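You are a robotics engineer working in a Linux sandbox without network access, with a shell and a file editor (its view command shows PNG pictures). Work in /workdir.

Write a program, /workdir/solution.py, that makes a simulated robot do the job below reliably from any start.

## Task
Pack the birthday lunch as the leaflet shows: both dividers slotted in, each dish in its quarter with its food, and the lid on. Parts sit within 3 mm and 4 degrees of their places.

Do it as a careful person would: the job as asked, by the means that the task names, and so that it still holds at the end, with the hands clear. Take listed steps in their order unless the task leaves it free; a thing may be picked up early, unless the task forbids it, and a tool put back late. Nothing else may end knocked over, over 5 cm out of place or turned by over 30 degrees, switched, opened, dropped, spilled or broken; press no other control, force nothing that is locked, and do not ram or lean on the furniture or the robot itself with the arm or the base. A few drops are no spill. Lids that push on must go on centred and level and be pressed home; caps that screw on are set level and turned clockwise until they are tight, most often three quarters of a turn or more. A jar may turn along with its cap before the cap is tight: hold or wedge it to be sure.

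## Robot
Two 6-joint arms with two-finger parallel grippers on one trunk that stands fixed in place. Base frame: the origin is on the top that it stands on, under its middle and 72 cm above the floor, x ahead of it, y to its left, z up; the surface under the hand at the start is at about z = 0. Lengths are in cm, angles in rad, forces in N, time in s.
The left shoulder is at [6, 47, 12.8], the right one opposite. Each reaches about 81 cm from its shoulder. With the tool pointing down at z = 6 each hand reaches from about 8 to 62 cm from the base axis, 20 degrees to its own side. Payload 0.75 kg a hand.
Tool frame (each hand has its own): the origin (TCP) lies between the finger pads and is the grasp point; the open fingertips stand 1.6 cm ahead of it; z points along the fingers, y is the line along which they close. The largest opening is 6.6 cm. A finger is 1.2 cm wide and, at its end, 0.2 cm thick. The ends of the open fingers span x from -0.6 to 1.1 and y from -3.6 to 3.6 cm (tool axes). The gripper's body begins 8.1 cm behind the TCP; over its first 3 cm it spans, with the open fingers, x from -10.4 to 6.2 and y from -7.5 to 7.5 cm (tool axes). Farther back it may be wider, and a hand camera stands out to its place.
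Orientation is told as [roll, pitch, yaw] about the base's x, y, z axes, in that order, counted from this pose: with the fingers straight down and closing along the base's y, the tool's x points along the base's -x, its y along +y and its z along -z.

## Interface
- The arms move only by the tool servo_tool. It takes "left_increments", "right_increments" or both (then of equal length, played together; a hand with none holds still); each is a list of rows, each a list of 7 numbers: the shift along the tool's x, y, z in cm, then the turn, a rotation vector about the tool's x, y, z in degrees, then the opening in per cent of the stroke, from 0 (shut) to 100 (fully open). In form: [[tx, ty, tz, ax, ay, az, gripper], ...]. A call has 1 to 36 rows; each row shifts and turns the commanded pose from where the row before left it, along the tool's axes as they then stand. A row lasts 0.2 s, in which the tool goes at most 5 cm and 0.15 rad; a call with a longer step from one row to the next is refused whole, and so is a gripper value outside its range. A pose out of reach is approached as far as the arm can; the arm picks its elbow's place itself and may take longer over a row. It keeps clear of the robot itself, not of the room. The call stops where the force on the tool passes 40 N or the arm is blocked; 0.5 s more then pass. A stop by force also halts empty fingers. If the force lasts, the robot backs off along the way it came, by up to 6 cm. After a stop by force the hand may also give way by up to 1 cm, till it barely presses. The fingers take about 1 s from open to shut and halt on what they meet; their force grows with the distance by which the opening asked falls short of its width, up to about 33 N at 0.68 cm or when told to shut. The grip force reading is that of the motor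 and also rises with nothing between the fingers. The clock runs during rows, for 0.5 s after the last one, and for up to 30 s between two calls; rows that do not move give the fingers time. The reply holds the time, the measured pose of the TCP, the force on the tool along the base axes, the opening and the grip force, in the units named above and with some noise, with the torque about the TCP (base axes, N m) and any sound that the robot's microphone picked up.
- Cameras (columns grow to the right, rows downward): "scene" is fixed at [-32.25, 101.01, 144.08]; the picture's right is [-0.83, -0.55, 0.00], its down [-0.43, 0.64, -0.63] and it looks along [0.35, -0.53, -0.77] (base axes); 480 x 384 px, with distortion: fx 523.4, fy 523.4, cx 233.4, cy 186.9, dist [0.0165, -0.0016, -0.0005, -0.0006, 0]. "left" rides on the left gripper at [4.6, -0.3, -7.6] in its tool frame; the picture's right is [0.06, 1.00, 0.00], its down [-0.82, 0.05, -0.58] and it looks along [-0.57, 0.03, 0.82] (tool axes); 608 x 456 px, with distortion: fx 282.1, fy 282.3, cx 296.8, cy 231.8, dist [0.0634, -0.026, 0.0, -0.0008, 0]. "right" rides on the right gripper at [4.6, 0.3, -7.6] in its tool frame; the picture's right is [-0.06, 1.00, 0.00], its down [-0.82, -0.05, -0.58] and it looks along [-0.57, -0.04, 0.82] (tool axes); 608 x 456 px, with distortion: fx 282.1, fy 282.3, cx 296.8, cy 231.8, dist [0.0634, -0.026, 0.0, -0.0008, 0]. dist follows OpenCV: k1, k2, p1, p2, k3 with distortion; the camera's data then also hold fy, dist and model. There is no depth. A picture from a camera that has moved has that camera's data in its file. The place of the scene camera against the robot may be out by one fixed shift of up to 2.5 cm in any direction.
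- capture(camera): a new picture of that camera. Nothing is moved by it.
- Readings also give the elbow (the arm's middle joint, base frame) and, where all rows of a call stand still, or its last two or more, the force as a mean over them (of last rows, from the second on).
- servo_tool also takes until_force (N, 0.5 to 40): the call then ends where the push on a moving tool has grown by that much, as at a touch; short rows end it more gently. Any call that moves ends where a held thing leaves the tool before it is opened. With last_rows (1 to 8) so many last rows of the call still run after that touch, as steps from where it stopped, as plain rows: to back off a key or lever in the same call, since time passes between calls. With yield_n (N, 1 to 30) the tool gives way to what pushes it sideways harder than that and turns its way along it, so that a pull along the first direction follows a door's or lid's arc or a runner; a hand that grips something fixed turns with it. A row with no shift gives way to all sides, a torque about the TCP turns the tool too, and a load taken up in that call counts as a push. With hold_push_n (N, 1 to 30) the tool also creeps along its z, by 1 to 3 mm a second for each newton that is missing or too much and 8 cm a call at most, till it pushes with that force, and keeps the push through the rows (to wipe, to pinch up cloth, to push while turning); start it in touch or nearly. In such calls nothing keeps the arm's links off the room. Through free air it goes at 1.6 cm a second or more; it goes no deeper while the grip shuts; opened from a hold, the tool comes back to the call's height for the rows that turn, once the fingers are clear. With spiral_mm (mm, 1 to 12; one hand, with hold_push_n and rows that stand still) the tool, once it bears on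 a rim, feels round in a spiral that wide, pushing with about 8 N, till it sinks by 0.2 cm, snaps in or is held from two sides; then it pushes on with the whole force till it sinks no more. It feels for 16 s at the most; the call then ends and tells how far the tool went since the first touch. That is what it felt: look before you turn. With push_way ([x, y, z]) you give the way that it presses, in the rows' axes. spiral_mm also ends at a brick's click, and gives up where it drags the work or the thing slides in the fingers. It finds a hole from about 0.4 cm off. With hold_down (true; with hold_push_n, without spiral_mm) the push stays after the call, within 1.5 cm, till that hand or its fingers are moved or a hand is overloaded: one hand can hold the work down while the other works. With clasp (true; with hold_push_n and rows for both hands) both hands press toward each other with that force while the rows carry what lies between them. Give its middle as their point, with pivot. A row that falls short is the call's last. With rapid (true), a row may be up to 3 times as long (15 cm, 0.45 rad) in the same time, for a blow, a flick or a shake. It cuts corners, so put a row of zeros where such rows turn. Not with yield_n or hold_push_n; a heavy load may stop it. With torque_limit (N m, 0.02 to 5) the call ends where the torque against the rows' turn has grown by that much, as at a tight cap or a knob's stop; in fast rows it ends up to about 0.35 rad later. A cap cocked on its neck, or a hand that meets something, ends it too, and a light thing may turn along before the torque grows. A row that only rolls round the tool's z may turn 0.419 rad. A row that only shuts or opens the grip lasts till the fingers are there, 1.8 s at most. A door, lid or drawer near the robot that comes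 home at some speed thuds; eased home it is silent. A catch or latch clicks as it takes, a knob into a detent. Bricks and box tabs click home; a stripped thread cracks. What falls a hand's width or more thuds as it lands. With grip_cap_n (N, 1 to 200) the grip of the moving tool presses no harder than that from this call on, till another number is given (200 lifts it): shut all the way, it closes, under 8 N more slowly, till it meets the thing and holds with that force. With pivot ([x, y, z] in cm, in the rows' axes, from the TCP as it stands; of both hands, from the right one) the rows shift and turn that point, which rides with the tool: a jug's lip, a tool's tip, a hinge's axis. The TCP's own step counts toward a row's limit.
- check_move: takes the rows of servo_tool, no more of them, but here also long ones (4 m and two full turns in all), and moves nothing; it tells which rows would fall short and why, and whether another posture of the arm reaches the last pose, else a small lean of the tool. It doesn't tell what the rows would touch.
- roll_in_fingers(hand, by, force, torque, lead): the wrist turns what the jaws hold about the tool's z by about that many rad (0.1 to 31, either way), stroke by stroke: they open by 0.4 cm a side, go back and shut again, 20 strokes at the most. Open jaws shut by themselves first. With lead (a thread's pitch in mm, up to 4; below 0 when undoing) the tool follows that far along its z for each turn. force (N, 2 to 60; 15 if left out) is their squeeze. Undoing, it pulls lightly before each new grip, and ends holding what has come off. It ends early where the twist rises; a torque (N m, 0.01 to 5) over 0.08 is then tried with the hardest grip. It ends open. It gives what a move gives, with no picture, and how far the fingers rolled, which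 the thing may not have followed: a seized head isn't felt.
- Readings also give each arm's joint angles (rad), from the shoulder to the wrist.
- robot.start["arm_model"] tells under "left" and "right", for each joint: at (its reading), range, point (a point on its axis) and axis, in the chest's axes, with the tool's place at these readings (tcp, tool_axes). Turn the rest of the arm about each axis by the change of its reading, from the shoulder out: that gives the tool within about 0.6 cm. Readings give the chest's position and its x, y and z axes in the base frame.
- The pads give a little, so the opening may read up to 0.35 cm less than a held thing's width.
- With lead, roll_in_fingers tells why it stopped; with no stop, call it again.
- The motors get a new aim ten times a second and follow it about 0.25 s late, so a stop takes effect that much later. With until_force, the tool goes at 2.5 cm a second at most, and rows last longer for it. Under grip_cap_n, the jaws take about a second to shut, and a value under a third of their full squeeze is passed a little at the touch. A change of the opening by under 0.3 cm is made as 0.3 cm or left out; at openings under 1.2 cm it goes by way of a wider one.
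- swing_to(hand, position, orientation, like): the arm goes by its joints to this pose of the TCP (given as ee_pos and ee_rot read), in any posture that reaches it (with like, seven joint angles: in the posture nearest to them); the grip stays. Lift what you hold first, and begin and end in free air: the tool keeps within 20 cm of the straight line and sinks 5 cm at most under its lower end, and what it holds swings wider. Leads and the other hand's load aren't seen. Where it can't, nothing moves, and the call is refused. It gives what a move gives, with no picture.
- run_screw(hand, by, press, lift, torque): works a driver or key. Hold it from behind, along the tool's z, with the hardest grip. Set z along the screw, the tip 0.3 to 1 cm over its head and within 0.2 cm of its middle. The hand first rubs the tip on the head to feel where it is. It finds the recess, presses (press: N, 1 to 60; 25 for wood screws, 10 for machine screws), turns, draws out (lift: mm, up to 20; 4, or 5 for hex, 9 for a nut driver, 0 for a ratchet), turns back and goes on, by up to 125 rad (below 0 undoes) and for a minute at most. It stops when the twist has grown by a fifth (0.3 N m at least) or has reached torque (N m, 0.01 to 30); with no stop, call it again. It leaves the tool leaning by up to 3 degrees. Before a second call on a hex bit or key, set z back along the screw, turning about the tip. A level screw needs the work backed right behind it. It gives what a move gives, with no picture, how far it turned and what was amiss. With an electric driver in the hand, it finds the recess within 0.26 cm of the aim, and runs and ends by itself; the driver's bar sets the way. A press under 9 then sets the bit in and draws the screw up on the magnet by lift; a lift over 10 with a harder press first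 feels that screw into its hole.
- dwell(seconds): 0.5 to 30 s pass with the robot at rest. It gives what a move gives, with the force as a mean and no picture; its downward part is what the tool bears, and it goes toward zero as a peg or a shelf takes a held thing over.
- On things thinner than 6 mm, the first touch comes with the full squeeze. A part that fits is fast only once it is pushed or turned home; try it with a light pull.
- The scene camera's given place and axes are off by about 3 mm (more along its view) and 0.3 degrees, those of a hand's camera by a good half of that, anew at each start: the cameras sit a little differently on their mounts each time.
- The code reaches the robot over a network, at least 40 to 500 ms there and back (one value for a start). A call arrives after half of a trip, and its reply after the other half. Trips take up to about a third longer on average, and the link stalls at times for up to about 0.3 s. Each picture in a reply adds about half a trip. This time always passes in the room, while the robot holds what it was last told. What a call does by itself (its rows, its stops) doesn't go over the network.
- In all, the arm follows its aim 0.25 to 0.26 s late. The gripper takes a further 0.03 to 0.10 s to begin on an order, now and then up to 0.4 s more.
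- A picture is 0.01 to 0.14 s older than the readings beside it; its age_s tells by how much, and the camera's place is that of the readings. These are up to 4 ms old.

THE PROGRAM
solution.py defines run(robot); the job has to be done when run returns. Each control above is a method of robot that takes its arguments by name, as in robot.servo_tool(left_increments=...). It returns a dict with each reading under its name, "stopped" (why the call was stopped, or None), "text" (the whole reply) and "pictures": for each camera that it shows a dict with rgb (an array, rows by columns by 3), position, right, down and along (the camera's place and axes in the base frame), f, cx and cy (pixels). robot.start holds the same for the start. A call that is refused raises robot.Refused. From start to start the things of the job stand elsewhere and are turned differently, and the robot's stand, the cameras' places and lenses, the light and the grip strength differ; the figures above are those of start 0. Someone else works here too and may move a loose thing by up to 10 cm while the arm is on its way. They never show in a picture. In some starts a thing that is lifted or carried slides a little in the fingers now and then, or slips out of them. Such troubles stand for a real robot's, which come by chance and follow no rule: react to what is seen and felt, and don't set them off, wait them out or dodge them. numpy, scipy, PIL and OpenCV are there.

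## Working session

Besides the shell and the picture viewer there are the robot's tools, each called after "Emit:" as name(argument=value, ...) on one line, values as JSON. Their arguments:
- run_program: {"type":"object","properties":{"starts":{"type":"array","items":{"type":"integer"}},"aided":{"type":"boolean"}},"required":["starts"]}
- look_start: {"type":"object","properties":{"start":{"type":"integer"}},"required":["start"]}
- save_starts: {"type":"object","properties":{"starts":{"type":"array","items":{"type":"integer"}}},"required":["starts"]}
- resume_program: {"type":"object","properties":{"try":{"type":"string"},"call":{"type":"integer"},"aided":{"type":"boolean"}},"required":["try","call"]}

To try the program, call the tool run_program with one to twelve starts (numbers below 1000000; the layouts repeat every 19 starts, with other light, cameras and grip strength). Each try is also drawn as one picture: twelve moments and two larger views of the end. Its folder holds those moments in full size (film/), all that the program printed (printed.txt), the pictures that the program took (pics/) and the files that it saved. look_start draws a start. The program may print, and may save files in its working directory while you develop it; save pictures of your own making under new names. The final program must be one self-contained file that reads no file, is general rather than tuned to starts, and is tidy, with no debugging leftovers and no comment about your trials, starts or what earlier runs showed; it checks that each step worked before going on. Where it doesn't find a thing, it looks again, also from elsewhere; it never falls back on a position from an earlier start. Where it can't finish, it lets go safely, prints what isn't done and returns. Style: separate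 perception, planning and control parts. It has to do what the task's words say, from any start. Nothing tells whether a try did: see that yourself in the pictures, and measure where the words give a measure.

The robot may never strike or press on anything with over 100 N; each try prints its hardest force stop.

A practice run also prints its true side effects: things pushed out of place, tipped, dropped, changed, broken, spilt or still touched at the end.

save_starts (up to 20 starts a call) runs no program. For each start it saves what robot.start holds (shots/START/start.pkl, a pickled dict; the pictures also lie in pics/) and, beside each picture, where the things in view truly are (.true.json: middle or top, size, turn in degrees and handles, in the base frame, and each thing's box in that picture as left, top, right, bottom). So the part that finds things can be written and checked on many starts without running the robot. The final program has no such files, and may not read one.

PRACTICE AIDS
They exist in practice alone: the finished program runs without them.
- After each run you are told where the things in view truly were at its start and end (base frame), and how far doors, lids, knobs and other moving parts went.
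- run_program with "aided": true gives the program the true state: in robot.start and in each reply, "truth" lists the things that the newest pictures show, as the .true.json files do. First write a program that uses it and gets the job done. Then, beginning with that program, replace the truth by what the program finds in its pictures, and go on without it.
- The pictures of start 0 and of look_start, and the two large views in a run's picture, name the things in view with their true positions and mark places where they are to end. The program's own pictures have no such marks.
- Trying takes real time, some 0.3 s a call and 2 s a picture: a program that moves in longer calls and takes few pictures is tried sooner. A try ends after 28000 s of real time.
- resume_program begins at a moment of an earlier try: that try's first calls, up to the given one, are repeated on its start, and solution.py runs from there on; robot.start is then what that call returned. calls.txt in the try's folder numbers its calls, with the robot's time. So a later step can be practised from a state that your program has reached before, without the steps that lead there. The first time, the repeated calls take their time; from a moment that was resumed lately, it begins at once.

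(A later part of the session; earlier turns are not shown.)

```bash
cd /workdir && cat src/a_head.py src/b_job.py
```

```text
"""Packs the birthday lunch as its leaflet shows.

The parts of this file, in order: geometry, the job, perception, planning, control.
Lengths are in cm and angles in rad; a pose is a 4 x 4 matrix in the base frame.
"""
import itertools
from contextlib import suppress
from dataclasses import dataclass, field, replace
from functools import cache, partial

import cv2
import numpy as np
from scipy.linalg import block_diag
from scipy.ndimage import gaussian_filter, gaussian_filter1d, map_coordinates, maximum_filter1d, uniform_filter1d
from scipy.spatial.distance import cdist
from scipy.spatial.transform import Rotation

DEG = np.pi / 180
UP = np.array([0.0, 0.0, 1.0])


class Trouble(Exception):
    """A step did not go as planned."""


# A picture that makes no sense may also end a fit in a numerical error.
SETBACKS = (Trouble, ValueError, cv2.error)


# =====================================================================================
# Geometry
# =====================================================================================

def turn(vector):
    """Rotation matrix of a rotation vector."""
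    return cv2.Rodrigues(np.asarray(vector, float))[0]


def turn_vector(matrix):
    return Rotation.from_matrix(matrix).as_rotvec()


def pose(position=(0, 0, 0), rotation=None):
    out = np.eye(4)
    out[:3, 3] = position
    if rotation is not None:
        out[:3, :3] = rotation
    return out


def flat_pose(x, y, z, yaw=0.0):
    return pose((x, y, z), turn(yaw * UP))


def inverse(a):
    return pose(-a[:3, :3].T @ a[:3, 3], a[:3, :3].T)


def apply(a, points):
    return np.asarray(points) @ a[:3, :3].T + a[:3, 3]


def shifted(a, shift):
    return pose(a[:3, 3] + shift, a[:3, :3])


def raised(a, height):
    return shifted(a, height * UP)


def nudged(a, step):
    """Pose a, shifted by step[:3] and turned about its own origin by step[3:]."""
    return pose(a[:3, 3] + step[:3], turn(step[3:]) @ a[:3, :3])


def step_between(a, b):
    """The step that nudges pose a into pose b."""
    return np.r_[b[:3, 3] - a[:3, 3], turn_vector(b[:3, :3] @ a[:3, :3].T)]


def yaw_of(a):
    return np.arctan2(a[1, 0], a[0, 0])


def tilt_of(a):
    return angle_between(a[:3, 2], UP)


def wrap(angle, period=2 * np.pi):
    return (angle + period / 2) % period - period / 2


def length(vector):
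    return np.linalg.norm(vector, axis=-1)


def unit(vector):
    return vector / np.maximum(length(vector), 1e-9)[..., None]


def angle_between(a, b):
    """The angles between unit vectors."""
    return np.arccos(np.clip((a * b).sum(-1), -1, 1))


def heading(angle):
    return np.array([np.cos(angle), np.sin(angle), 0.0])


FINGERS_DOWN = np.diag([-1.0, 1.0, -1.0])


def hand_axes(yaw, pitch=0.0):
    """Tool axes: fingers down, pitched about the closing line, then yawed."""
    return turn(yaw * UP) @ turn((0, pitch, 0)) @ FINGERS_DOWN


# =====================================================================================
# The job: what the things look like, how they can be held, and where the leaflet puts them
# =====================================================================================

CASE_OUTER = (12.0, 9.8)
CASE_INNER = (11.42, 9.22)
CASE_HEIGHT = 5.5
CASE_FLOOR = 0.6
BOARD_HEIGHT = 0.8
LIGHT_SQUEEZE = 4.0
FULL_SQUEEZE = 200.0

# Ranges of hue (degrees), saturation and brightness (against the picture's bright parts),
# and how softly the range of saturation ends.
PAINTS = {
    "red": ((-14, 17), (0.52, 2), (0.12, 9), 0.1),
    "pink": ((-45, 13), (0.11, 0.54), (0.3, 9), 0.1),
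    "salmon": ((10, 28), (0.33, 2), (0.3, 9), 0.1),
    "orange": ((22, 43), (0.6, 2), (0.25, 9), 0.1),
    "yellow": ((36, 66), (0.48, 2), (0.3, 9), 0.1),
    "skin": ((55, 115), (0.14, 0.62), (0.12, 0.6), 0.1),
    "jade": ((97, 170), (0.1, 0.45), (0.2, 9), 0.1),
    "greenish": ((58, 200), (0.02, 0.6), (0.12, 9), 0.1),
    "blue": ((190, 260), (0.14, 2), (0.15, 9), 0.1),
    "white": ((-99, 399), (-1, 0.19), (0.45, 9), 0.22),
    "black": ((-99, 399), (-1, 2), (-1, 0.33), 0.1),
}
LIT = ("lit",)   # of any colour, but a narrow band that is lighter than what lies beside it


def loft(centres, levels, steps=24):
    """A convex body. At each level (z, radius) its outline keeps that radius round the centres."""
    ring = np.array([heading(angle)[:2] for angle in np.arange(steps) * 2 * np.pi / steps])
    points = []
    for z, radius in levels:
        cloud = (np.array(centres)[:, None] + radius * ring).reshape(-1, 2)
        outline = cloud[cv2.convexHull(cloud.astype(np.float32), returnPoints=False)[:, 0]]
        points.append(np.c_[outline, np.full(len(outline), z)])
    return np.vstack(points)


def corners(x, y):
    return [(x, y), (-x, y), (-x, -y), (x, -y)]


def block(xs, half_width, zs):
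    return np.array(list(itertools.product(xs, (-half_width, half_width), zs)), float)


@dataclass
class Patch:
    """A part of a thing that shows in some paints, as a union of convex pieces."""
    paints: tuple
    pieces: list
    slopes: tuple = (-2, 2)   # it shows to eyes at these elevations (sines) over the thing's top

    def shows_at(self, slope):
        return self.slopes[0] <= slope < self.slopes[1]


@dataclass
class Solid:
    """A prism with rounded corners that the hand must not touch; with a wall, it is hollow."""
    half: tuple
    top: float
    radius: float = 0.0
    wall: float = 0.0
    yaw: float = 0.0

    @property
    def box(self):
        return block((-self.half[0], self.half[0]), self.half[1], (0, self.top))

    @property
    def filled(self):
        return replace(self, wall=0.0)

    def distance(self, points):
        points = points @ turn(self.yaw * UP) if self.yaw else points
        x, y = (np.abs(points[..., k]) - self.half[k] + self.radius for k in (0, 1))
        aside = box_distance(x, y) - self.radius
        if self.wall:
            aside = np.abs(aside + self.wall / 2) - self.wall / 2
        return box_distance(aside, np.abs(points[..., 2] - self.top / 2) - self.top / 2)


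def box_distance(a, b):
    return np.hypot(np.maximum(a, 0), np.maximum(b, 0)) + np.minimum(np.maximum(a, b), 0)


@dataclass
class Grip:
    """Where the pads go (in the thing's frame), the heading of their closing line, and how far
    the hand leans along that line: by a right angle or two, for a thing that has fallen over."""
    point: tuple
    closing: float
    width: float
    cost: float = 0.0
    lean: float = 0.0


@dataclass(eq=False)
class Kind:
    name: str
    patches: list
    solids: list
    grips: list
    period: float              # the turn after which its outline repeats; 0 for a round thing
    seat: str = "plain"        # how it goes in: plain, slot or plug
    squeeze: float = FULL_SQUEEZE
    marks: np.ndarray = None   # points on the lines of its top, which tell its front from its back
    mark_shade: float = 0.0    # +1 for light lines, -1 for dark ones
    topping: Patch = None      # what stands out from its top, and tells that from its foot
    in_case: "Kind" = None     # how it looks in the red case, if that differs

    @property
    def height(self):
        return max(solid.top for solid in self.solids)

    @property
    def middle(self):
        return np.array([0, 0, self.height / 2])

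    @property
    def radius(self):
        return max(length(np.subtract(solid.half, solid.radius)) + solid.radius for solid in self.solids)

    @property
    def is_food(self):
        return self.squeeze < FULL_SQUEEZE

    @property
    def hangs_by_wall(self):
        """Whether it is held by one sloping wall, so that it hangs askew."""
        return bool(self.grips[0].lean)

    @property
    def box(self):
        return self.solids[0].box

    @property
    def surface(self):
        return np.vstack([piece for patch in self.patches for piece in patch.pieces])

    @property
    def repeat(self):
        """The turn after which it looks the same."""
        return self.period if self.marks is None else 2 * np.pi

    @property
    def like_turns(self):
        return np.arange(0, 2 * np.pi - 0.01, self.repeat or 15 * DEG)

    def half_turned(self, place, axis):
        return place @ pose(self.middle, turn(np.pi * axis)) @ pose(-self.middle)

    def slope_to(self, place, eye):
        """The sine of an eye's elevation over the top."""
        return unit(apply(inverse(place), eye) - self.height * UP)[2]

    def heading_at(self, place):
        """Which way a long thing runs; None for the others."""
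        return yaw_of(place) if self.radius > 5 else None


def food_grips(faces, heights, low, offsets=(0,)):
    """Grips across some pairs of faces (heading, width): from above, best at the first of the heights,
    and from below, at a low one."""
    levels = [(z, 0.5 * rank, 0) for rank, z in enumerate(heights)] + [(low, 0, np.pi)]
    return [Grip((x, 0, z), closing * DEG, width, cost + 3 * abs(x), lean)
            for closing, width in faces for z, cost, lean in levels for x in offsets]


def side_grips(offsets, aside, height):
    """Grips across the height of a long thing that lies on its side."""
    return [Grip((end * x, side * aside, height / 2), 90 * DEG, height, 0.3 * x, side * 90 * DEG)
            for x in offsets for end, side in itertools.product((1, -1), repeat=2)]


def divider(name, half, bridge, offsets):
    pieces = [block((side * 0.4, side * half), 0.245, (0, 3.97)) for side in (1, -1)]
    pieces.append(block((-half, half), 0.245, bridge))
    grips = [Grip((end * x, 0, z), 90 * DEG, 0.5, 0.3 * x + 2 * (z - 1.5))
             for x in offsets for end in (1, -1) for z in (1.5, 2.5)] + side_grips((2.0, 4.0), 0.22, 4.0)
    top = Patch(LIT, [block((side * 0.48, side * half), 0.235, (4.0,)) for side in (1, -1)])
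    kind = Kind(name, [Patch(("red",), pieces)], [Solid((half, 0.25), 4.0)], grips, np.pi, "slot")
    return replace(kind, in_case=replace(kind, patches=[top]))


def dish_patches(paint, centres, levels, steps=24):
    """From above a dish is known by its rim, which is the last of its levels; else by its whole body."""
    return [Patch((paint,), [loft(centres, levels[-1:], steps)], (0.4, 2)),
            Patch((paint,), [loft(centres, levels, steps)], (-2, 0.4))]


def oblong_dish(name, paint, paint_in_case):
    shape = corners(4.01, 2.13), [(0, 0.3), (0.3, 0.53), (2.0, 0.78)]
    solids = [Solid((4.8, 2.9), 2.0, 0.6, 0.3), Solid((4.8, 2.9), 0.4, 0.6)]
    grips = [Grip((0, side * 2.75, 1.7), 90 * DEG, 0.3, 0.0, -side * 4 * DEG) for side in (1, -1)]
    grips += [Grip((end * 2.6, 0, 0.9), 90 * DEG, 5.45, 0.0, np.pi) for end in (1, -1)]
    kind = Kind(name, dish_patches(paint, *shape), solids, grips, np.pi)
    return replace(kind, in_case=replace(kind, patches=dish_patches(paint_in_case, *shape)))


def round_dish(name, paint):
    levels = [(0, 2.25), (0.4, 2.55), (0.9, 2.8), (1.5, 2.92), (2.8, 2.985)]
    patches = dish_patches(paint, [(0, 0)], levels, 48) + [Patch((), [loft([(0, 0)], levels[:1], 48)], (-2, -0.4))]
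    solids = [Solid((2.95, 2.95), 2.8, 2.95, 0.3), Solid((2.6, 2.6), 0.4, 2.6)]
    grips = [Grip((0, 0, 2.2), closing * DEG, 5.75) for closing in range(0, 180, 15)]
    grips += [Grip((0, 0, 1.2), closing * DEG, 5.55, 0.0, np.pi) for closing in range(0, 180, 30)]
    return Kind(name, patches, solids, grips, 0.0)


def salmon():
    centres = [(2.71, 0.74), (-2.22, 1.02), (-2.71, -0.74), (2.22, -1.02)]
    body = loft(centres, [(0, 0.2), (0.1, 0.44), (0.34, 0.54), (1.81, 0.54), (1.94, 0.48), (2, 0.35)])
    chevron = np.vstack([np.linspace((0, 1.05, 2), (0.42, 0, 2), 6), np.linspace((0.42, 0, 2), (0.22, -1.05, 2), 6)])
    marks = np.vstack([chevron + (0.69 * k - 2.7, 0, 0) for k in range(8)])
    grips = food_grips([(86.8, 2.85)], (1.3, 1.55), 0.8, (0, 1.7, -1.7)) + side_grips((1.7,), 0.3, 2.0)
    return Kind("salmon", [Patch(("salmon",), [body])], [Solid((3.2, 1.42), 2.0, 0.5, yaw=-3.2 * DEG)],
                grips, np.pi, "plain", LIGHT_SQUEEZE, marks, 1.0)


def omelette():
    body = loft(corners(0.41, 0.91), [(0, 0.76), (0.28, 1.0), (2.26, 1.0), (2.4, 0.93)])
    spiral = np.array([(1.2 - 0.00158 * angle) * heading(angle * DEG) * (1, 1.36, 0) + 2.4 * UP
                       for angle in range(0, 560, 8)])
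    return Kind("omelette", [Patch(("yellow",), [body])], [Solid((1.41, 1.91), 2.4, 0.9)],
                food_grips([(0, 2.82), (90, 3.82)], (1.5, 1.9), 1.0), np.pi, "plain", LIGHT_SQUEEZE, spiral, -1.0)


def pumpkin():
    centres = corners(0.72, 0.72)
    skin = np.vstack([loft(centres, [(2.28, 0.81), (2.64, 0.78)]), loft([(0, 0)], [(2.82, 1.24), (2.9, 0.5)], 12)])
    flesh = loft(centres, [(0, 0.55), (0.3, 0.81), (2.28, 0.81)])
    patches = [Patch(("orange", "skin"), [np.vstack([flesh, skin])]),
               Patch(("skin",), [skin], (-0.04, 2)), Patch(("orange",), [flesh], (-2, -0.04))]
    return Kind("pumpkin", patches, [Solid((1.51, 1.51), 2.9, 0.8)],
                food_grips([(0, 3.02), (90, 3.02)], (1.7, 2.1), 1.1), np.pi / 2, "plain", LIGHT_SQUEEZE)


def rice():
    lobes = [[0.97 * heading(k * 72 * DEG)[:2]] for k in range(5)]
    top = [loft(lobe, [(3.2, 1.0)]) for lobe in lobes] + [loft([(0, 0)], [(3.2, 1.0)], 8)]
    body = [loft(lobe, [(0, 0.7), (0.34, 1.03), (3.07, 1.03), (3.22, 0.93)]) for lobe in lobes]
    plum = Patch(("red",), [loft([(0, 0)], [(3.2, 0.55), (3.38, 0.45), (3.5, 0.2)], 12)], (0.3, 2))
    body.append(loft([(0, 0)], [(0, 1.0), (3.2, 1.0)], 8))
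    patches = [Patch(("white",), top, (0.3, 2)), plum, Patch((), body, (0.3, 2)), Patch(("white",), body, (-2, 0.3))]
    grips = food_grips([(18 + 36 * k, 3.7) for k in range(5)], (2.4, 2.7), 1.1)
    solids = [Solid((1.95, 1.95), 3.2, 1.95)]
    return Kind("rice", patches, solids, grips, 72 * DEG, "plain", LIGHT_SQUEEZE, topping=plum)


def lid():
    plate = block((-11.96, 11.96), 9.77, (0.62, 1.2))
    with_case = block((-11.96, 11.96), 9.77, (0.6 - CASE_HEIGHT, 1.2))
    handle = Patch(("red",), [loft(corners(3.77, 0.59), [(1.3, 0.2), (2.8, 0.2), (3.0, 0.03)], 12)])
    solids = [Solid(CASE_OUTER, 1.2), Solid((4.0, 0.8), 3.0)]
    kind = Kind("lid", [Patch(("black",), [plate]), handle], solids, [Grip((0, 0, 2.05), 90 * DEG, 1.6)], np.pi, "plug")
    return replace(kind, in_case=replace(kind, patches=[Patch(("black",), [with_case]), handle]))


CASE = Kind("case", [Patch(("red",), [block((-CASE_INNER[0], CASE_INNER[0]), CASE_INNER[1], (CASE_HEIGHT,))])],
            [Solid(CASE_OUTER, CASE_HEIGHT, 0, 0.58), Solid(CASE_OUTER, CASE_FLOOR)], [], np.pi)


@dataclass(eq=False)
class Thing:
    kind: Kind
    goal: np.ndarray            # its pose in the case's frame, by the leaflet
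    dish: "Thing" = None        # what it stands on
    place: np.ndarray = None    # where it was last seen
    trust: float = 0.0          # how well that was borne out, 0 to 1
    packed: np.ndarray = None   # its pose in the case's frame, once it is in
    origin: np.ndarray = None   # where it lay before it was brought to the case
    last: np.ndarray = None     # where it was before it was lost from sight
    carries: int = 0            # how often it has been carried to its goal
    tries: int = 0              # how often the work on it has gone wrong
    upset: bool = False         # whether that has happened since it was last set down
    not_at: list = field(default_factory=list)   # points where a closer look did not find it

    @property
    def name(self):
        return self.kind.name


def leaflet_steps():
    """The things in the leaflet's order. The case's x runs to the reader's right, its y away."""
    def in_quarter(kind, right, back):
        return Thing(kind, flat_pose(5.82 * right, 4.72 * back, CASE_FLOOR))

    def on(dish, kind, x=0.0):
        return Thing(kind, shifted(dish.goal, (x, 0, dish.kind.solids[1].top)), dish)

    long = Thing(divider("long divider", 11.33, (0, 2.0), (1.5,)), flat_pose(0, 0, CASE_FLOOR))
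    short = Thing(divider("short divider", 9.12, (2.05, 3.97), (2.2, 3.2)), flat_pose(0, 0, CASE_FLOOR, 90 * DEG))
    pink = in_quarter(round_dish("pink dish", "pink"), -1, -1)
    white = in_quarter(round_dish("white dish", "white"), 1, 1)
    green = in_quarter(oblong_dish("green dish", "jade", "greenish"), 1, -1)
    blue = in_quarter(oblong_dish("blue dish", "blue", "blue"), -1, 1)
    slice_kind = omelette()
    return [long, short, pink, white, green, blue,
            on(green, slice_kind, 2.0), on(green, slice_kind, -2.0), on(blue, salmon()),
            on(pink, rice()), on(white, pumpkin()), Thing(lid(), flat_pose(0, 0, CASE_HEIGHT - 0.6))]
```

```bash
cd /workdir && cat src/e_world.py src/e_fit.py
```

```text
LYING_LEVEL = 0.6
BARE_STRIP = 15.8   # up to this far ahead, the table is the robot's own
FOUND = 0.5
SURE = 0.78
RESTINGS = [turn((np.pi / 2, 0, 0)), turn((0, np.pi / 2, 0)), turn((np.pi, 0, 0))]


def levelled(kind, place):
    """The pose without its tilt, with the thing's middle kept."""
    return pose(apply(place, kind.middle), turn(yaw_of(place) * UP)) @ pose(-kind.middle)


def other_attitudes(kind, upright):
    """Poses of a thing that leans or lies on another face, about where an upright one would be."""
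    middle = apply(upright, kind.middle)
    for angle in np.arange(0, 360, 45) * DEG:
        yield pose(middle + 0.3 * UP, turn(24 * DEG * heading(angle)) @ upright[:3, :3]) @ pose(-kind.middle)
    for resting, angle in itertools.product(RESTINGS, np.arange(0, 360, 30) * DEG):
        rise = np.ptp(kind.box @ resting[2]) / 2 - kind.middle[2]
        yield pose(middle + rise * UP, turn(angle * UP) @ upright[:3, :3] @ resting) @ pose(-kind.middle)


class World:
    """Where the case and the things are, as far as the pictures have shown."""

    def __init__(self, calibration):
        self.calibration, self.things, self.case_known = calibration, leaflet_steps(), False
        self.stands = {}
        self.fixtures = [(Solid((4.5, 4.5), 70, 4.5), pose()), (Solid((6, 6), 6, 6), pose())]
        for arm in calibration.kinematics.values():
            self.fixtures.append((Solid((10.5, 10.5), 22, 10.5), pose(arm.shoulder * (1, 1, 0))))

    # ---- what is known

    @property
    def case(self):
        return self.calibration.case

    def place(self, thing):
        return thing.place if thing.packed is None else self.case @ thing.packed

    def in_case(self, point, margin=0.0):
        return bool(np.all(np.abs(apply(inverse(self.case), point)[:2]) - margin < CASE_INNER))

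    def note(self, thing, place, trust):
        thing.place, thing.trust, thing.packed = place, trust, None
        if place is not None:
            thing.last = place
            thing.packed = inverse(self.case) @ place if self.in_case(apply(place, thing.kind.middle)) else None
            if thing.origin is None and thing.kind.seat != "plug":
                self.note_stand(thing)

    def note_stand(self, thing):
        """Takes the table round a thing to be covered by the stand or the board that it came on."""
        half = (13, 3.5) if thing.kind.seat == "slot" else (7, 7) if thing.kind.is_food else (12, 12)
        self.stands[thing] = Solid(half, 9, half[1]), flat_pose(*thing.place[:2, 3], -1, yaw_of(thing.place))

    def is_bare(self, points):
        """Whether the table itself lies under all these points."""
        outside = points[points[:, 0] > BARE_STRIP]
        return all(np.all(solid.distance(apply(inverse(place), outside)) > 0) for solid, place in self.stands.values())

    def goal(self, thing, share=0.5):
        """A thing's goal in the case's frame. Food goes a share of the way with a dish that is off."""
        if thing.dish is None or thing.dish.packed is None:
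            return thing.goal
        return shifted(thing.goal, (thing.dish.packed - thing.dish.goal)[:3, 3] * (share, share, 0))

    def goals(self, thing):
        """The goal in each of the turns that look the same. A dish with food in it keeps its turn."""
        if thing.packed is not None and any(food.dish is thing and food.packed is not None for food in self.things):
            off = wrap(yaw_of(thing.packed), thing.kind.repeat) if thing.kind.repeat else 0.0
            return [thing.goal @ flat_pose(0, 0, 0, yaw_of(thing.packed) - off)]
        return [self.goal(thing) @ flat_pose(0, 0, 0, yaw) for yaw in thing.kind.like_turns]

    def miss(self, thing):
        """How far a thing is from its goal: sideways, in height, in its turn and in its tilt.
        Food has to be right both in the case and in its dish."""
        if thing.packed is None:
            return np.full(4, np.inf)
        off = inverse(thing.goal) @ thing.packed
        aside = max(length((thing.packed - goal)[:2, 3]) for goal in (thing.goal, self.goal(thing, 1.0)))
        turned = abs(wrap(yaw_of(off), thing.kind.repeat)) if thing.kind.repeat else 0.0
        return np.array([aside, abs(off[2, 3]), turned, tilt_of(off)])

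    def clearance(self, points, without=None):
        """How far each point is from all that is known, up to 3 cm."""
        solids = self.fixtures + [(solid, self.case) for solid in CASE.solids if self.case_known]
        solids += [(solid, self.place(thing)) for thing in self.things for solid in thing.kind.solids
                   if thing is not without and thing.place is not None]
        flat = points.reshape(-1, 3)
        gaps, low, high = np.full(len(flat), 3.0), flat.min(0) - 3, flat.max(0) + 3
        for solid, place in solids:
            box = apply(place, solid.box)
            if np.all(box.max(0) > low) and np.all(box.min(0) < high):
                near = np.flatnonzero(flat[:, 2] < box[:, 2].max() + 3)
                gaps[near] = np.minimum(gaps[near], solid.distance(apply(inverse(place), flat[near])))
        return gaps.reshape(points.shape[:-1])

    def screen(self, thing):
        """A test for which points the other things hide from an eye."""
        def blocked(points, eye):
            rays = points[:, None] + unit(eye - points)[:, None] * np.arange(0.5, 7, 0.33)[:, None]
            return self.clearance(rays, thing).min(1) < 0.04
        return blocked

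    # ---- the case

    def case_guesses(self, view):
        """Places of the case that a picture suggests, turned as the leaflet's reader sees it."""
        for _, guess in spot(CASE, view, 0.0, 2):
            sighting = fit(CASE, [view], guess, (2, 2, 0.6, 0.05, 0.05, 0.2), (20, 12, 7, 4, 3))
            yaw = wrap(yaw_of(sighting.place) + np.pi / 2, np.pi) - np.pi / 2
            yield Sighting(flat_pose(*sighting.place[:2, 3], 0, yaw), sighting.score, sighting.seen)

    def find_case(self, views):
        """Takes the likeliest place of the case from some pictures. The leaflet leans behind it."""
        best = max((guess for view in views for guess in self.case_guesses(view)), key=lambda s: s.score * s.seen)
        self.calibration.loosen_case(3.0, 0.15, best.place)
        if not self.case_known:
            foot = pose((best.place[0, 3] + 18, best.place[1, 3] + 1, 0), turn((0, 28 * DEG, 0)))
            self.fixtures.append((Solid((10, 24), 32), foot @ pose((10, 0, 0))))
        self.case_known = True

    def register(self, view):
        """Ties the hand that took a picture to the case's rim in it. Tells whether that worked."""
        return self.calibration.register(view, (guess.place for guess in self.case_guesses(view)))

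    # ---- the things

    def taken(self, thing, place):
        """The other thing that is known to be at this place, if there is one."""
        middle = apply(place, thing.kind.middle)
        for other in self.things:
            if other is not thing and other.place is not None and other.kind.is_food == thing.kind.is_food:
                same = other.kind is thing.kind or other.packed is None
                if same and other.kind.solids[0].filled.distance(apply(inverse(self.place(other)), middle)) < 0.6:
                    return other
        return None

    def take_in(self, view, without=None):
        """Notes the loose things that a picture shows, and doubts those that it should show."""
        spread, reaches = (1, 1, 0.3, 0.03, 0.03, 0.3), (7, 4, 3, 2)
        loose = [thing for thing in self.things if thing.packed is None and thing is not without]
        for thing in loose:
            if thing.place is not None and view.sees(view.project(apply(thing.place, thing.kind.middle[None])))[0]:
                sighting = fit(thing.kind, [view], thing.place, spread, (12, *reaches), self.screen(thing))
                if sighting.seen > 0.7 and sighting.score > FOUND:
                    self.note(thing, sighting.place, sighting.score)
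                elif sighting.seen > 0.7:
                    thing.trust *= 0.7
        for kind in dict.fromkeys(thing.kind for thing in loose):
            for likeness, guess in spot(kind, view, LYING_LEVEL):
                if likeness > 0.25 and not self.in_case(guess[:3, 3], 1.5):
                    sighting = fit(kind, [view], guess, spread, reaches)
                    weakest = min((thing for thing in loose if thing.kind is kind), key=lambda t: t.trust)
                    self.offer(weakest, sighting.place, sighting.score * min(1, sighting.seen / 0.8))

    def offer(self, thing, place, trust):
        """Notes a thing at a place, unless it or another thing there is known better."""
        other = self.taken(thing, place)
        if self.in_case(place[:3, 3], 1.5):
            return
        if trust > max(FOUND, thing.trust + 0.05) and (other is None or other.kind is not thing.kind):
            if other is None or trust > other.trust + 0.05:
                self.claim(thing, place, trust)

    def claim(self, thing, place, trust):
        other = self.taken(thing, place)
        if other is not None and other.packed is None:
            self.note(other, None, 0.0)
        self.note(thing, place, trust)

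    def locate(self, thing, views):
        """The best sighting of a thing in some pictures, however it lies."""
        kind, expected, blocked = thing.kind, self.place(thing), self.screen(thing)

        def merit(sighting):
            middle = apply(sighting.place, kind.middle)
            other = self.taken(thing, sighting.place)
            if other is not None and other.packed is not None or any(length(middle - p) < 2 for p in thing.not_at):
                return 0.0
            if self.in_case(middle, 1.5) and (kind.seat == "slot" or not thing.carries):
                return 0.0
            moved = expected is None or length(middle - apply(expected, kind.middle)) > 2
            sunk = max(-0.3 - apply(sighting.place, kind.surface)[:, 2].min(), 0)
            toppled = tilt_of(sighting.place) * (0.03 if thing.upset or kind.is_food else 0.15)
            doubts = 0.04 * moved + toppled + 0.4 * sunk + (0.35 * other.trust if other else 0)
            return sighting.score * min(1, sighting.seen / 0.5) - doubts

        def close_fit(seed):
            spread = (1, 1, 0.5, 0.15, 0.15, 0.3)
            return fit(self.looks(kind, seed), views, seed, spread, (14, 9, 6, 4, 3, 2, 2), blocked)

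        spots = [place for likeness, place in spot(kind, views[0], LYING_LEVEL) if likeness > 0.12]
        known = (thing.last, thing.origin) if expected is None else (expected,)
        seeds = spots + [place for place in known if place is not None]
        best = max(map(close_fit, seeds), key=merit, default=Sighting(pose(), 0.0, 0.0))
        if merit(best) < SURE:
            rough = [fit(kind, views[:1], seed, (1, 1, 0.3, 0.15, 0.15, 0.3), (10, 6, 4, 3))
                     for place in spots[:2] for seed in other_attitudes(kind, place)]
            best = max([best] + [close_fit(s.place) for s in sorted(rough, key=merit)[-4:]], key=merit)
        if merit(best) < FOUND - 0.05:
            return None
        if tilt_of(best.place) < 16 * DEG:
            best = self.at_rest(thing, views, best)
        if kind.marks is not None:
            best.place = facing_by_marks(kind, views, best.place)
        if kind.topping and abs(best.place[2, 2]) < 0.7:
            best.place = facing_by_topping(kind, views, best.place)
        return best

    def levels_under(self, thing, place):
        """The levels on which a thing that is seen at a place may stand, each with the doubt about it."""
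        if self.in_case(place[:3, 3]):
            floors = [other.goal[2, 3] for other in self.things if thing.kind.is_food and other.dish
                      and other.dish.packed is not None and self.lies_over(place, other.dish)]
            return [(max(floors, default=CASE_FLOOR), 0.0)]
        likeliest = 0 if self.is_bare(place[None, :3, 3]) else BOARD_HEIGHT
        habit = 0.05 if thing.kind.is_food else 0.22
        return [(level, 0.2 * abs(level - place[2, 3]) + habit * abs(level - likeliest)) for level in (0, BOARD_HEIGHT)]

    def lies_over(self, place, dish):
        x, y, _ = apply(inverse(self.place(dish)), place[:3, 3])
        return dish.kind.solids[0].filled.distance(np.array([x, y, 1.0])) < 0

    def at_rest(self, thing, views, sighting):
        """A sighting made upright and set on one of the known levels, if the pictures allow that."""
        upright = levelled(thing.kind, sighting.place)
        ray = views[0].eye - apply(upright, thing.kind.middle)

        def on_level(level, doubt):
            seed = shifted(upright, ray * (level - upright[2, 3]) / ray[2])
            return fit(self.looks(thing.kind, seed), views, seed, (0.5, 0.5, doubt, 0.003, 0.003, 0.1),
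                       (10, 6, 3, 2, 2), self.screen(thing))

        resting = max(((on_level(level, 0.02), doubt) for level, doubt in self.levels_under(thing, upright)),
                      key=lambda option: option[0].score - option[1])[0]
        if resting.score > 0.8 * sighting.score and abs(resting.place[2, 3] - upright[2, 3]) < 1.2:
            return resting
        return on_level(upright[2, 3], 0.3) if tilt_of(sighting.place) < 6 * DEG else sighting

    def locate_seated(self, thing, views):
        """The sighting of a divider that stands in the case or of the lid that lies on it."""
        place = self.place(thing)
        spread, along = (1, 1, 0.8, 0.06, 0.06, 0.06), 0.0
        if thing.kind.seat == "slot":   # the case's walls centre it along its length
            spread, along = (0.02, 0.8, 0.8, 0.003, 0.06, 0.06), apply(inverse(place), self.case[:3, 3])[0]
        seeds = [place @ pose((along, aside, 0)) for aside in (0, 0.9, -0.9)]
        best = max((fit(self.looks(thing.kind, place), views, seed, spread, (9, 6, 4, 3, 2, 2), frame=place)
                    for seed in seeds), key=lambda sighting: sighting.score)
        return best if best.score > FOUND - 0.1 else None

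    def looks(self, kind, place):
        return kind.in_case if kind.in_case and self.in_case(place[:3, 3]) else kind

    def confirm(self, thing, view, doubt):
        """Finds a thing anew near its place, just before it is taken. A divider's ends are out of sight then."""
        place = self.place(thing)
        spread = (0.01 if thing.kind.seat == "slot" else doubt, doubt, 0.03, 0.005, 0.005, doubt / 8)
        sighting = fit(self.looks(thing.kind, place), [view], place, spread, (14, 8, 5, 3, 2, 2), self.screen(thing),
                       levelled(thing.kind, place) @ pose(thing.kind.middle))
        if sighting.score < 0.5 * thing.trust:
            raise Trouble(f"the {thing.name} is no longer where it was")
        self.note(thing, sighting.place, thing.trust)
        return sighting


def slipped(held, drop, swing):
    """A held thing's pose in the tool frame, after it has sunk and swung between the pads."""
    return pose(PAD + drop * UP, turn((0, swing, 0))) @ pose(-PAD) @ held


def far_end_miss(kind, view, held):
    """By how many pixels the top of a divider, held by its faces, ends beyond where it should. It may be
    as red as what lies behind it, or white with glare, so it is traced by its two long edges."""
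    half, stations = kind.solids[0].half, -np.sign(held[0, 0]) / np.linspace(1 / 4, 1 / 40, 200)
    edges = [view.project(apply(view.tool @ held, [(x, side * half[1], kind.height) for x in stations]))
             for side in (1, -1)]
    steps = length(np.gradient(edges[0], axis=0)) * view.sees(edges[0], np.zeros_like(view.hidden))
    across, along = (length(gaussian_filter(view.rgb, (1.2, 0.8, 0), order)) for order in ((0, 1, 0), (1, 0, 0)))
    lines = cv2.dilate(np.clip(cv2.blur(across - 1.3 * along, (1, 5)) / 9, 0, 1), np.ones((1, 3)))
    shifts = np.multiply.outer(np.arange(-7, 7.1, 0.5), [(1, 0)])
    both = np.minimum(*(view.sample(lines, edge + shifts) for edge in edges))
    end = np.cumsum((both - 0.5) * steps, axis=1).max(0).argmax()
    return steps[:end].sum() - steps[np.abs(stations) < half[0]].sum()


def seen_in_hand(kind, view, held):
    """A held thing's pose in the tool frame, from a picture and the pose that it is thought to
    have, and whether it has slid from there. A divider shows edge on, and the lid merges with the
    case: of these the picture tells no more than whether they have slid."""
    def attempt(seed, spread):
        return fit(kind, [view], view.tool @ seed, spread, (18, 10, 6, 4, 3, 2, 2), frame=view.tool @ pose(PAD))

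    along = 0.03 if kind.seat == "slot" else 0.16
    aside, roll, spin = (0.06, 0.1, 0.03) if kind.hangs_by_wall else (0.04, 0.004, 0.012)
    firm = attempt(held, (along, aside, 0.05, roll, 0.006, spin))
    # Food is held near its middle and hardly swings, and its round outline tells little of that.
    swings, pitch, lead = ((0,), 0.02, 0.25) if kind.is_food else ((0, 6, -6), 0.05, 0.04)
    slid = max((attempt(slipped(held, drop, swing * DEG), (2 * along, aside, 0.4, roll, pitch, spin))
                for drop in (0.3, 1.0, 1.7) for swing in swings), key=lambda sighting: sighting.score)
    gone = length(apply(slid.place, kind.box) - apply(firm.place, kind.box)).max()
    plainly = slid.score > max(firm.score + 0.25, FOUND) or slid.score > max(firm.score + lead, 0.85)
    if plainly and gone > (0.1 if kind.seat == "plain" else 0.5):
        return inverse(view.tool) @ slid.place, True
    if kind.seat == "slot" and abs(held[1, 1]) > 0.9 and firm.score < 0.65:
        return held, abs(far_end_miss(kind, view, held)) > 45
    return (inverse(view.tool) @ firm.place if kind.seat == "plain" and firm.score > 0.4 else held), False


def silhouette(view, place, pieces, spacing=3.0):
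    """Points on the outline of some convex pieces, spacing px apart, with their pixels and normals."""
    def flat(points):
        return (points[:, :2] - view.eye[:2]) / np.maximum(view.eye[2] - points[:, 2:], 0.1)

    loops, found = [], []
    for piece in pieces:
        points = apply(place, piece)
        order = cv2.convexHull(flat(points).astype(np.float32), returnPoints=False)[:, 0]
        loops.append(points[np.r_[order, order[0]]])
    for loop in loops:
        marks = np.r_[0, np.cumsum(length(np.diff(flat(loop), axis=0)))]
        count = int(np.clip(marks[-1] * view.focal[0] / spacing, 8, 500))
        along = np.interp((np.arange(count) + 0.5) / count * marks[-1], marks, np.arange(len(marks)))
        index = np.minimum(along.astype(int), len(loop) - 2)
        tangents = np.diff(loop, axis=0)[index]
        points = loop[index] + (along - index)[:, None] * tangents
        free = np.ones(count, bool)
        for other in (flat(other) for other in loops if other is not loop):
            inward = unit(np.diff(other, axis=0))[:, ::-1] * (-1, 1)
            free &= (flat(points) @ inward.T - (other[:-1] * inward).sum(1)).min(1) < 1e-3
        found.append(np.hstack([points, unit(tangents), points - loop[:-1].mean(0)])[free])
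    points, tangents, outward = np.hsplit(np.vstack(found), 3)
    return points, *image_normals(view, points, tangents, outward)


def patch_edges(view, place, patch, reach, blocked):
    """Searches for a patch's outline. For each of its points in view: the point, its normal, how
    far off the edge was found, how far that is trusted, and the paint just inside and outside.
    Last, for all its points, whether they are in view."""
    points, pixels, normals = silhouette(view, place, patch.pieces)
    seen = view.sees(pixels + 3 * normals) & view.sees(pixels - 3 * normals)
    if blocked and seen.any():
        seen[seen] = ~blocked(points[seen], view.eye)
    points, pixels, normals = points[seen], pixels[seen], normals[seen]
    offsets, lines = search_lines(pixels, normals, reach)
    strength = length(slope(view.sample(view.rgb, lines)))
    paint = view.sample(view.paint(patch.paints), lines)
    inside, outside = (uniform_filter1d(paint, 5, axis=1, mode="nearest")[:, np.clip(
        np.arange(len(offsets)) + shift, 0, len(offsets) - 1)] for shift in (-5, 5))
    contrast = np.maximum(inside - outside, 0) + (0.12 if reach < 4 else 0)
    merit = contrast * np.sqrt(strength) * (strength > 2.5) / (1 + (offsets / (reach + 1)) ** 2)
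    offset, merit = best_peaks(offsets, strength, merit, view.sees(lines))
    middle = len(offsets) // 2
    return points, normals, offset, np.clip(merit - 0.15, 0, 1), inside[:, middle], outside[:, middle], seen


@dataclass
class Sighting:
    place: np.ndarray
    score: float      # 0 to 1: how well edges and paints bear the place out
    seen: float       # the share of the outline that was in view


def evenly(normals):
    """Weights by which each side of an outline counts about the same, be it long or short."""
    facing = (normals @ normals.T > 0.87).sum(1)
    return 16 / (facing + 6)


# Further unknowns of a fit: how far two pictures disagree (x, y), and how much blur widens an outline (px).
NUISANCES = (0.04, 0.04, 0.4)


def fit(kind, views, guess, spread, reaches=(8, 5, 3, 2, 2), blocked=None, frame=None):
    """The pose near a guess that fits the pictures best. The spread tells how far the guess may be
    off: three shifts and three turns in a frame, by default the base's axes at the thing's middle."""
    frame = pose(apply(guess, kind.middle)) if frame is None else frame
    axes = block_diag(frame[:3, :3], frame[:3, :3], np.eye(3))
    prior = axes @ np.diag(np.r_[spread, NUISANCES] ** -2) @ axes.T
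    in_frame, state = inverse(frame) @ guess, np.zeros(9)
    sides = 2 * np.arange(len(views)) - len(views) + 1
    for reach in reaches:
        moved, found = nudged(frame, state[:6]), []
        for (view, side), patch in itertools.product(zip(views, sides), kind.patches):
            place = shifted(moved @ in_frame, side * np.r_[state[6:8], 0])
            if (patch.paints or reach < 4) and patch.shows_at(kind.slope_to(place, view.eye)):
                points, normals, *edges = patch_edges(view, place, patch, reach, blocked)
                rows = edge_jacobian(view, points, normals, moved[:3, 3])
                rows = np.c_[rows, side * rows[:, :2], np.ones(len(rows))]
                found.append((rows, evenly(normals), np.full(len(rows), bool(patch.paints)), *edges))
        jacobian, weights, painted, offset, trust, inside, outside, seen = map(np.concatenate, zip(*found))
        if np.count_nonzero(trust) < 12:
            return Sighting(guess, 0.0, seen.mean())
        change, offset, noise = np.zeros(9), offset - state[8], max(1.2, reach / 2.5)
        for scale in np.geomspace(reach + 1, max(reach / 3, 1.2), 5):
            weighted = jacobian.T * trust * weights * robust(offset - jacobian @ change, scale) / noise ** 2
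            change = np.linalg.solve(weighted @ jacobian + prior, weighted @ offset - prior @ state)
        state += change
    edges = np.average((trust > 0) * robust(offset - jacobian @ change, 2.0), weights=weights)
    paints = (inside - 0.5 * outside) @ (weights * painted) / max(weights @ painted, 1e-9)
    return Sighting(nudged(frame, state[:6]) @ in_frame, edges * np.sqrt(max(paints, 0)), seen.mean())


FAINT_MARKS = 0.8


def facing_by_marks(kind, views, place):
    """Of a pose and the same turned end for end or upside down, the one that the lines on the top
    bear out best. A top that faces the eye and shows no lines counts against a pose."""
    shades = [view.rgb[..., 1:].mean(2) for view in views]
    ridges = [kind.mark_shade * (cv2.GaussianBlur(shade, (0, 0), 0.8) - cv2.GaussianBlur(shade, (0, 0), 2.5))
              for shade in shades]

    def evidence(option):
        total = 0.0
        for view, ridge in zip(views, ridges):
            if kind.slope_to(option, view.eye) > 0.2:
                nearby = [view.project(apply(option, kind.marks + (x, y, 0)))
                          for x, y in itertools.product((-0.06, 0, 0.06), repeat=2)]
                total += max(np.mean((np.clip(view.sample(ridge, pixels), 0, 8) - FAINT_MARKS) * view.sees(pixels))
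                             for pixels in nearby)
        return total

    yaw = kind.solids[0].yaw
    axes = (0 * UP, UP, heading(yaw), heading(yaw + np.pi / 2))
    return max((kind.half_turned(place, axis) for axis in axes), key=evidence)


def facing_by_topping(kind, views, place):
    """Of a pose and the same with top and foot swapped, the one at which the topping shows."""
    def evidence(option):
        points = apply(option, np.vstack(kind.topping.pieces))
        return sum(np.sum(view.paint(kind.topping.paints) * view.hull_mask(points)) for view in views)

    swapped = kind.half_turned(place, heading(0))
    return swapped if evidence(swapped) > evidence(place) + 5 else place


CELL = 0.35


def spot(kind, view, level, count=3):
    """Likely upright poses of a kind of thing on the given level, by its paints: (score, pose)."""
    xs = np.arange(2.0, 58.0, CELL)
    ys = view.eye[1] + np.arange(-42.0, 42.0, CELL)
    grid = np.stack([*np.meshgrid(xs, ys), np.zeros((len(ys), len(xs)))], -1)
    yaws = np.arange(0, kind.period - 1e-6, 9 * DEG if kind.solids[0].half[0] > 6 else 18 * DEG) if kind.period else [0]
    patches = [patch for patch in kind.patches if patch.paints and patch.shows_at(1)]
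    scores = np.zeros((len(yaws), len(ys), len(xs)), np.float32)
    for patch in patches:
        heights = np.vstack(patch.pieces)[:, 2]
        points = grid + (level + 0.75 * heights.max() + 0.25 * heights.min()) * UP
        pixels = view.project(points)
        evidence = ((view.sample(view.paint(patch.paints), pixels) - 0.35) * view.sees(pixels)).astype(np.float32)
        for k, yaw in enumerate(yaws):
            scores[k] += cv2.filter2D(evidence, -1, stencil(patch, yaw), borderType=cv2.BORDER_CONSTANT) / len(patches)
    best, found = scores.max(0), []
    for _ in range(count):
        row, column = np.unravel_index(best.argmax(), best.shape)
        place = flat_pose(xs[column], ys[row], level, yaws[scores[:, row, column].argmax()])
        found.append((float(best[row, column]), place))
        best[length(grid[..., :2] - place[:2, 3]) < 2.4] = -1
    return found


def stencil(patch, yaw):
    """Weights that add up the evidence on a patch's plan, less that on a band round it."""
    half = int(length(np.vstack(patch.pieces)[:, :2]).max() / CELL) + 5
    plan = np.zeros((2 * half + 1, 2 * half + 1), np.uint8)
    for piece in patch.pieces:
        cells = apply(flat_pose(0, 0, 0, yaw), piece)[:, :2] / CELL + half
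        cv2.fillConvexPoly(plan, cv2.convexHull(np.round(16 * cells).astype(np.int32)), 1, shift=4)
    distance = cv2.distanceTransform(1 - plan, cv2.DIST_L2, 3)
    band = (distance > 1) & (distance < 4.5)
    return (plan / plan.sum() - band / band.sum()).astype(np.float32)
```

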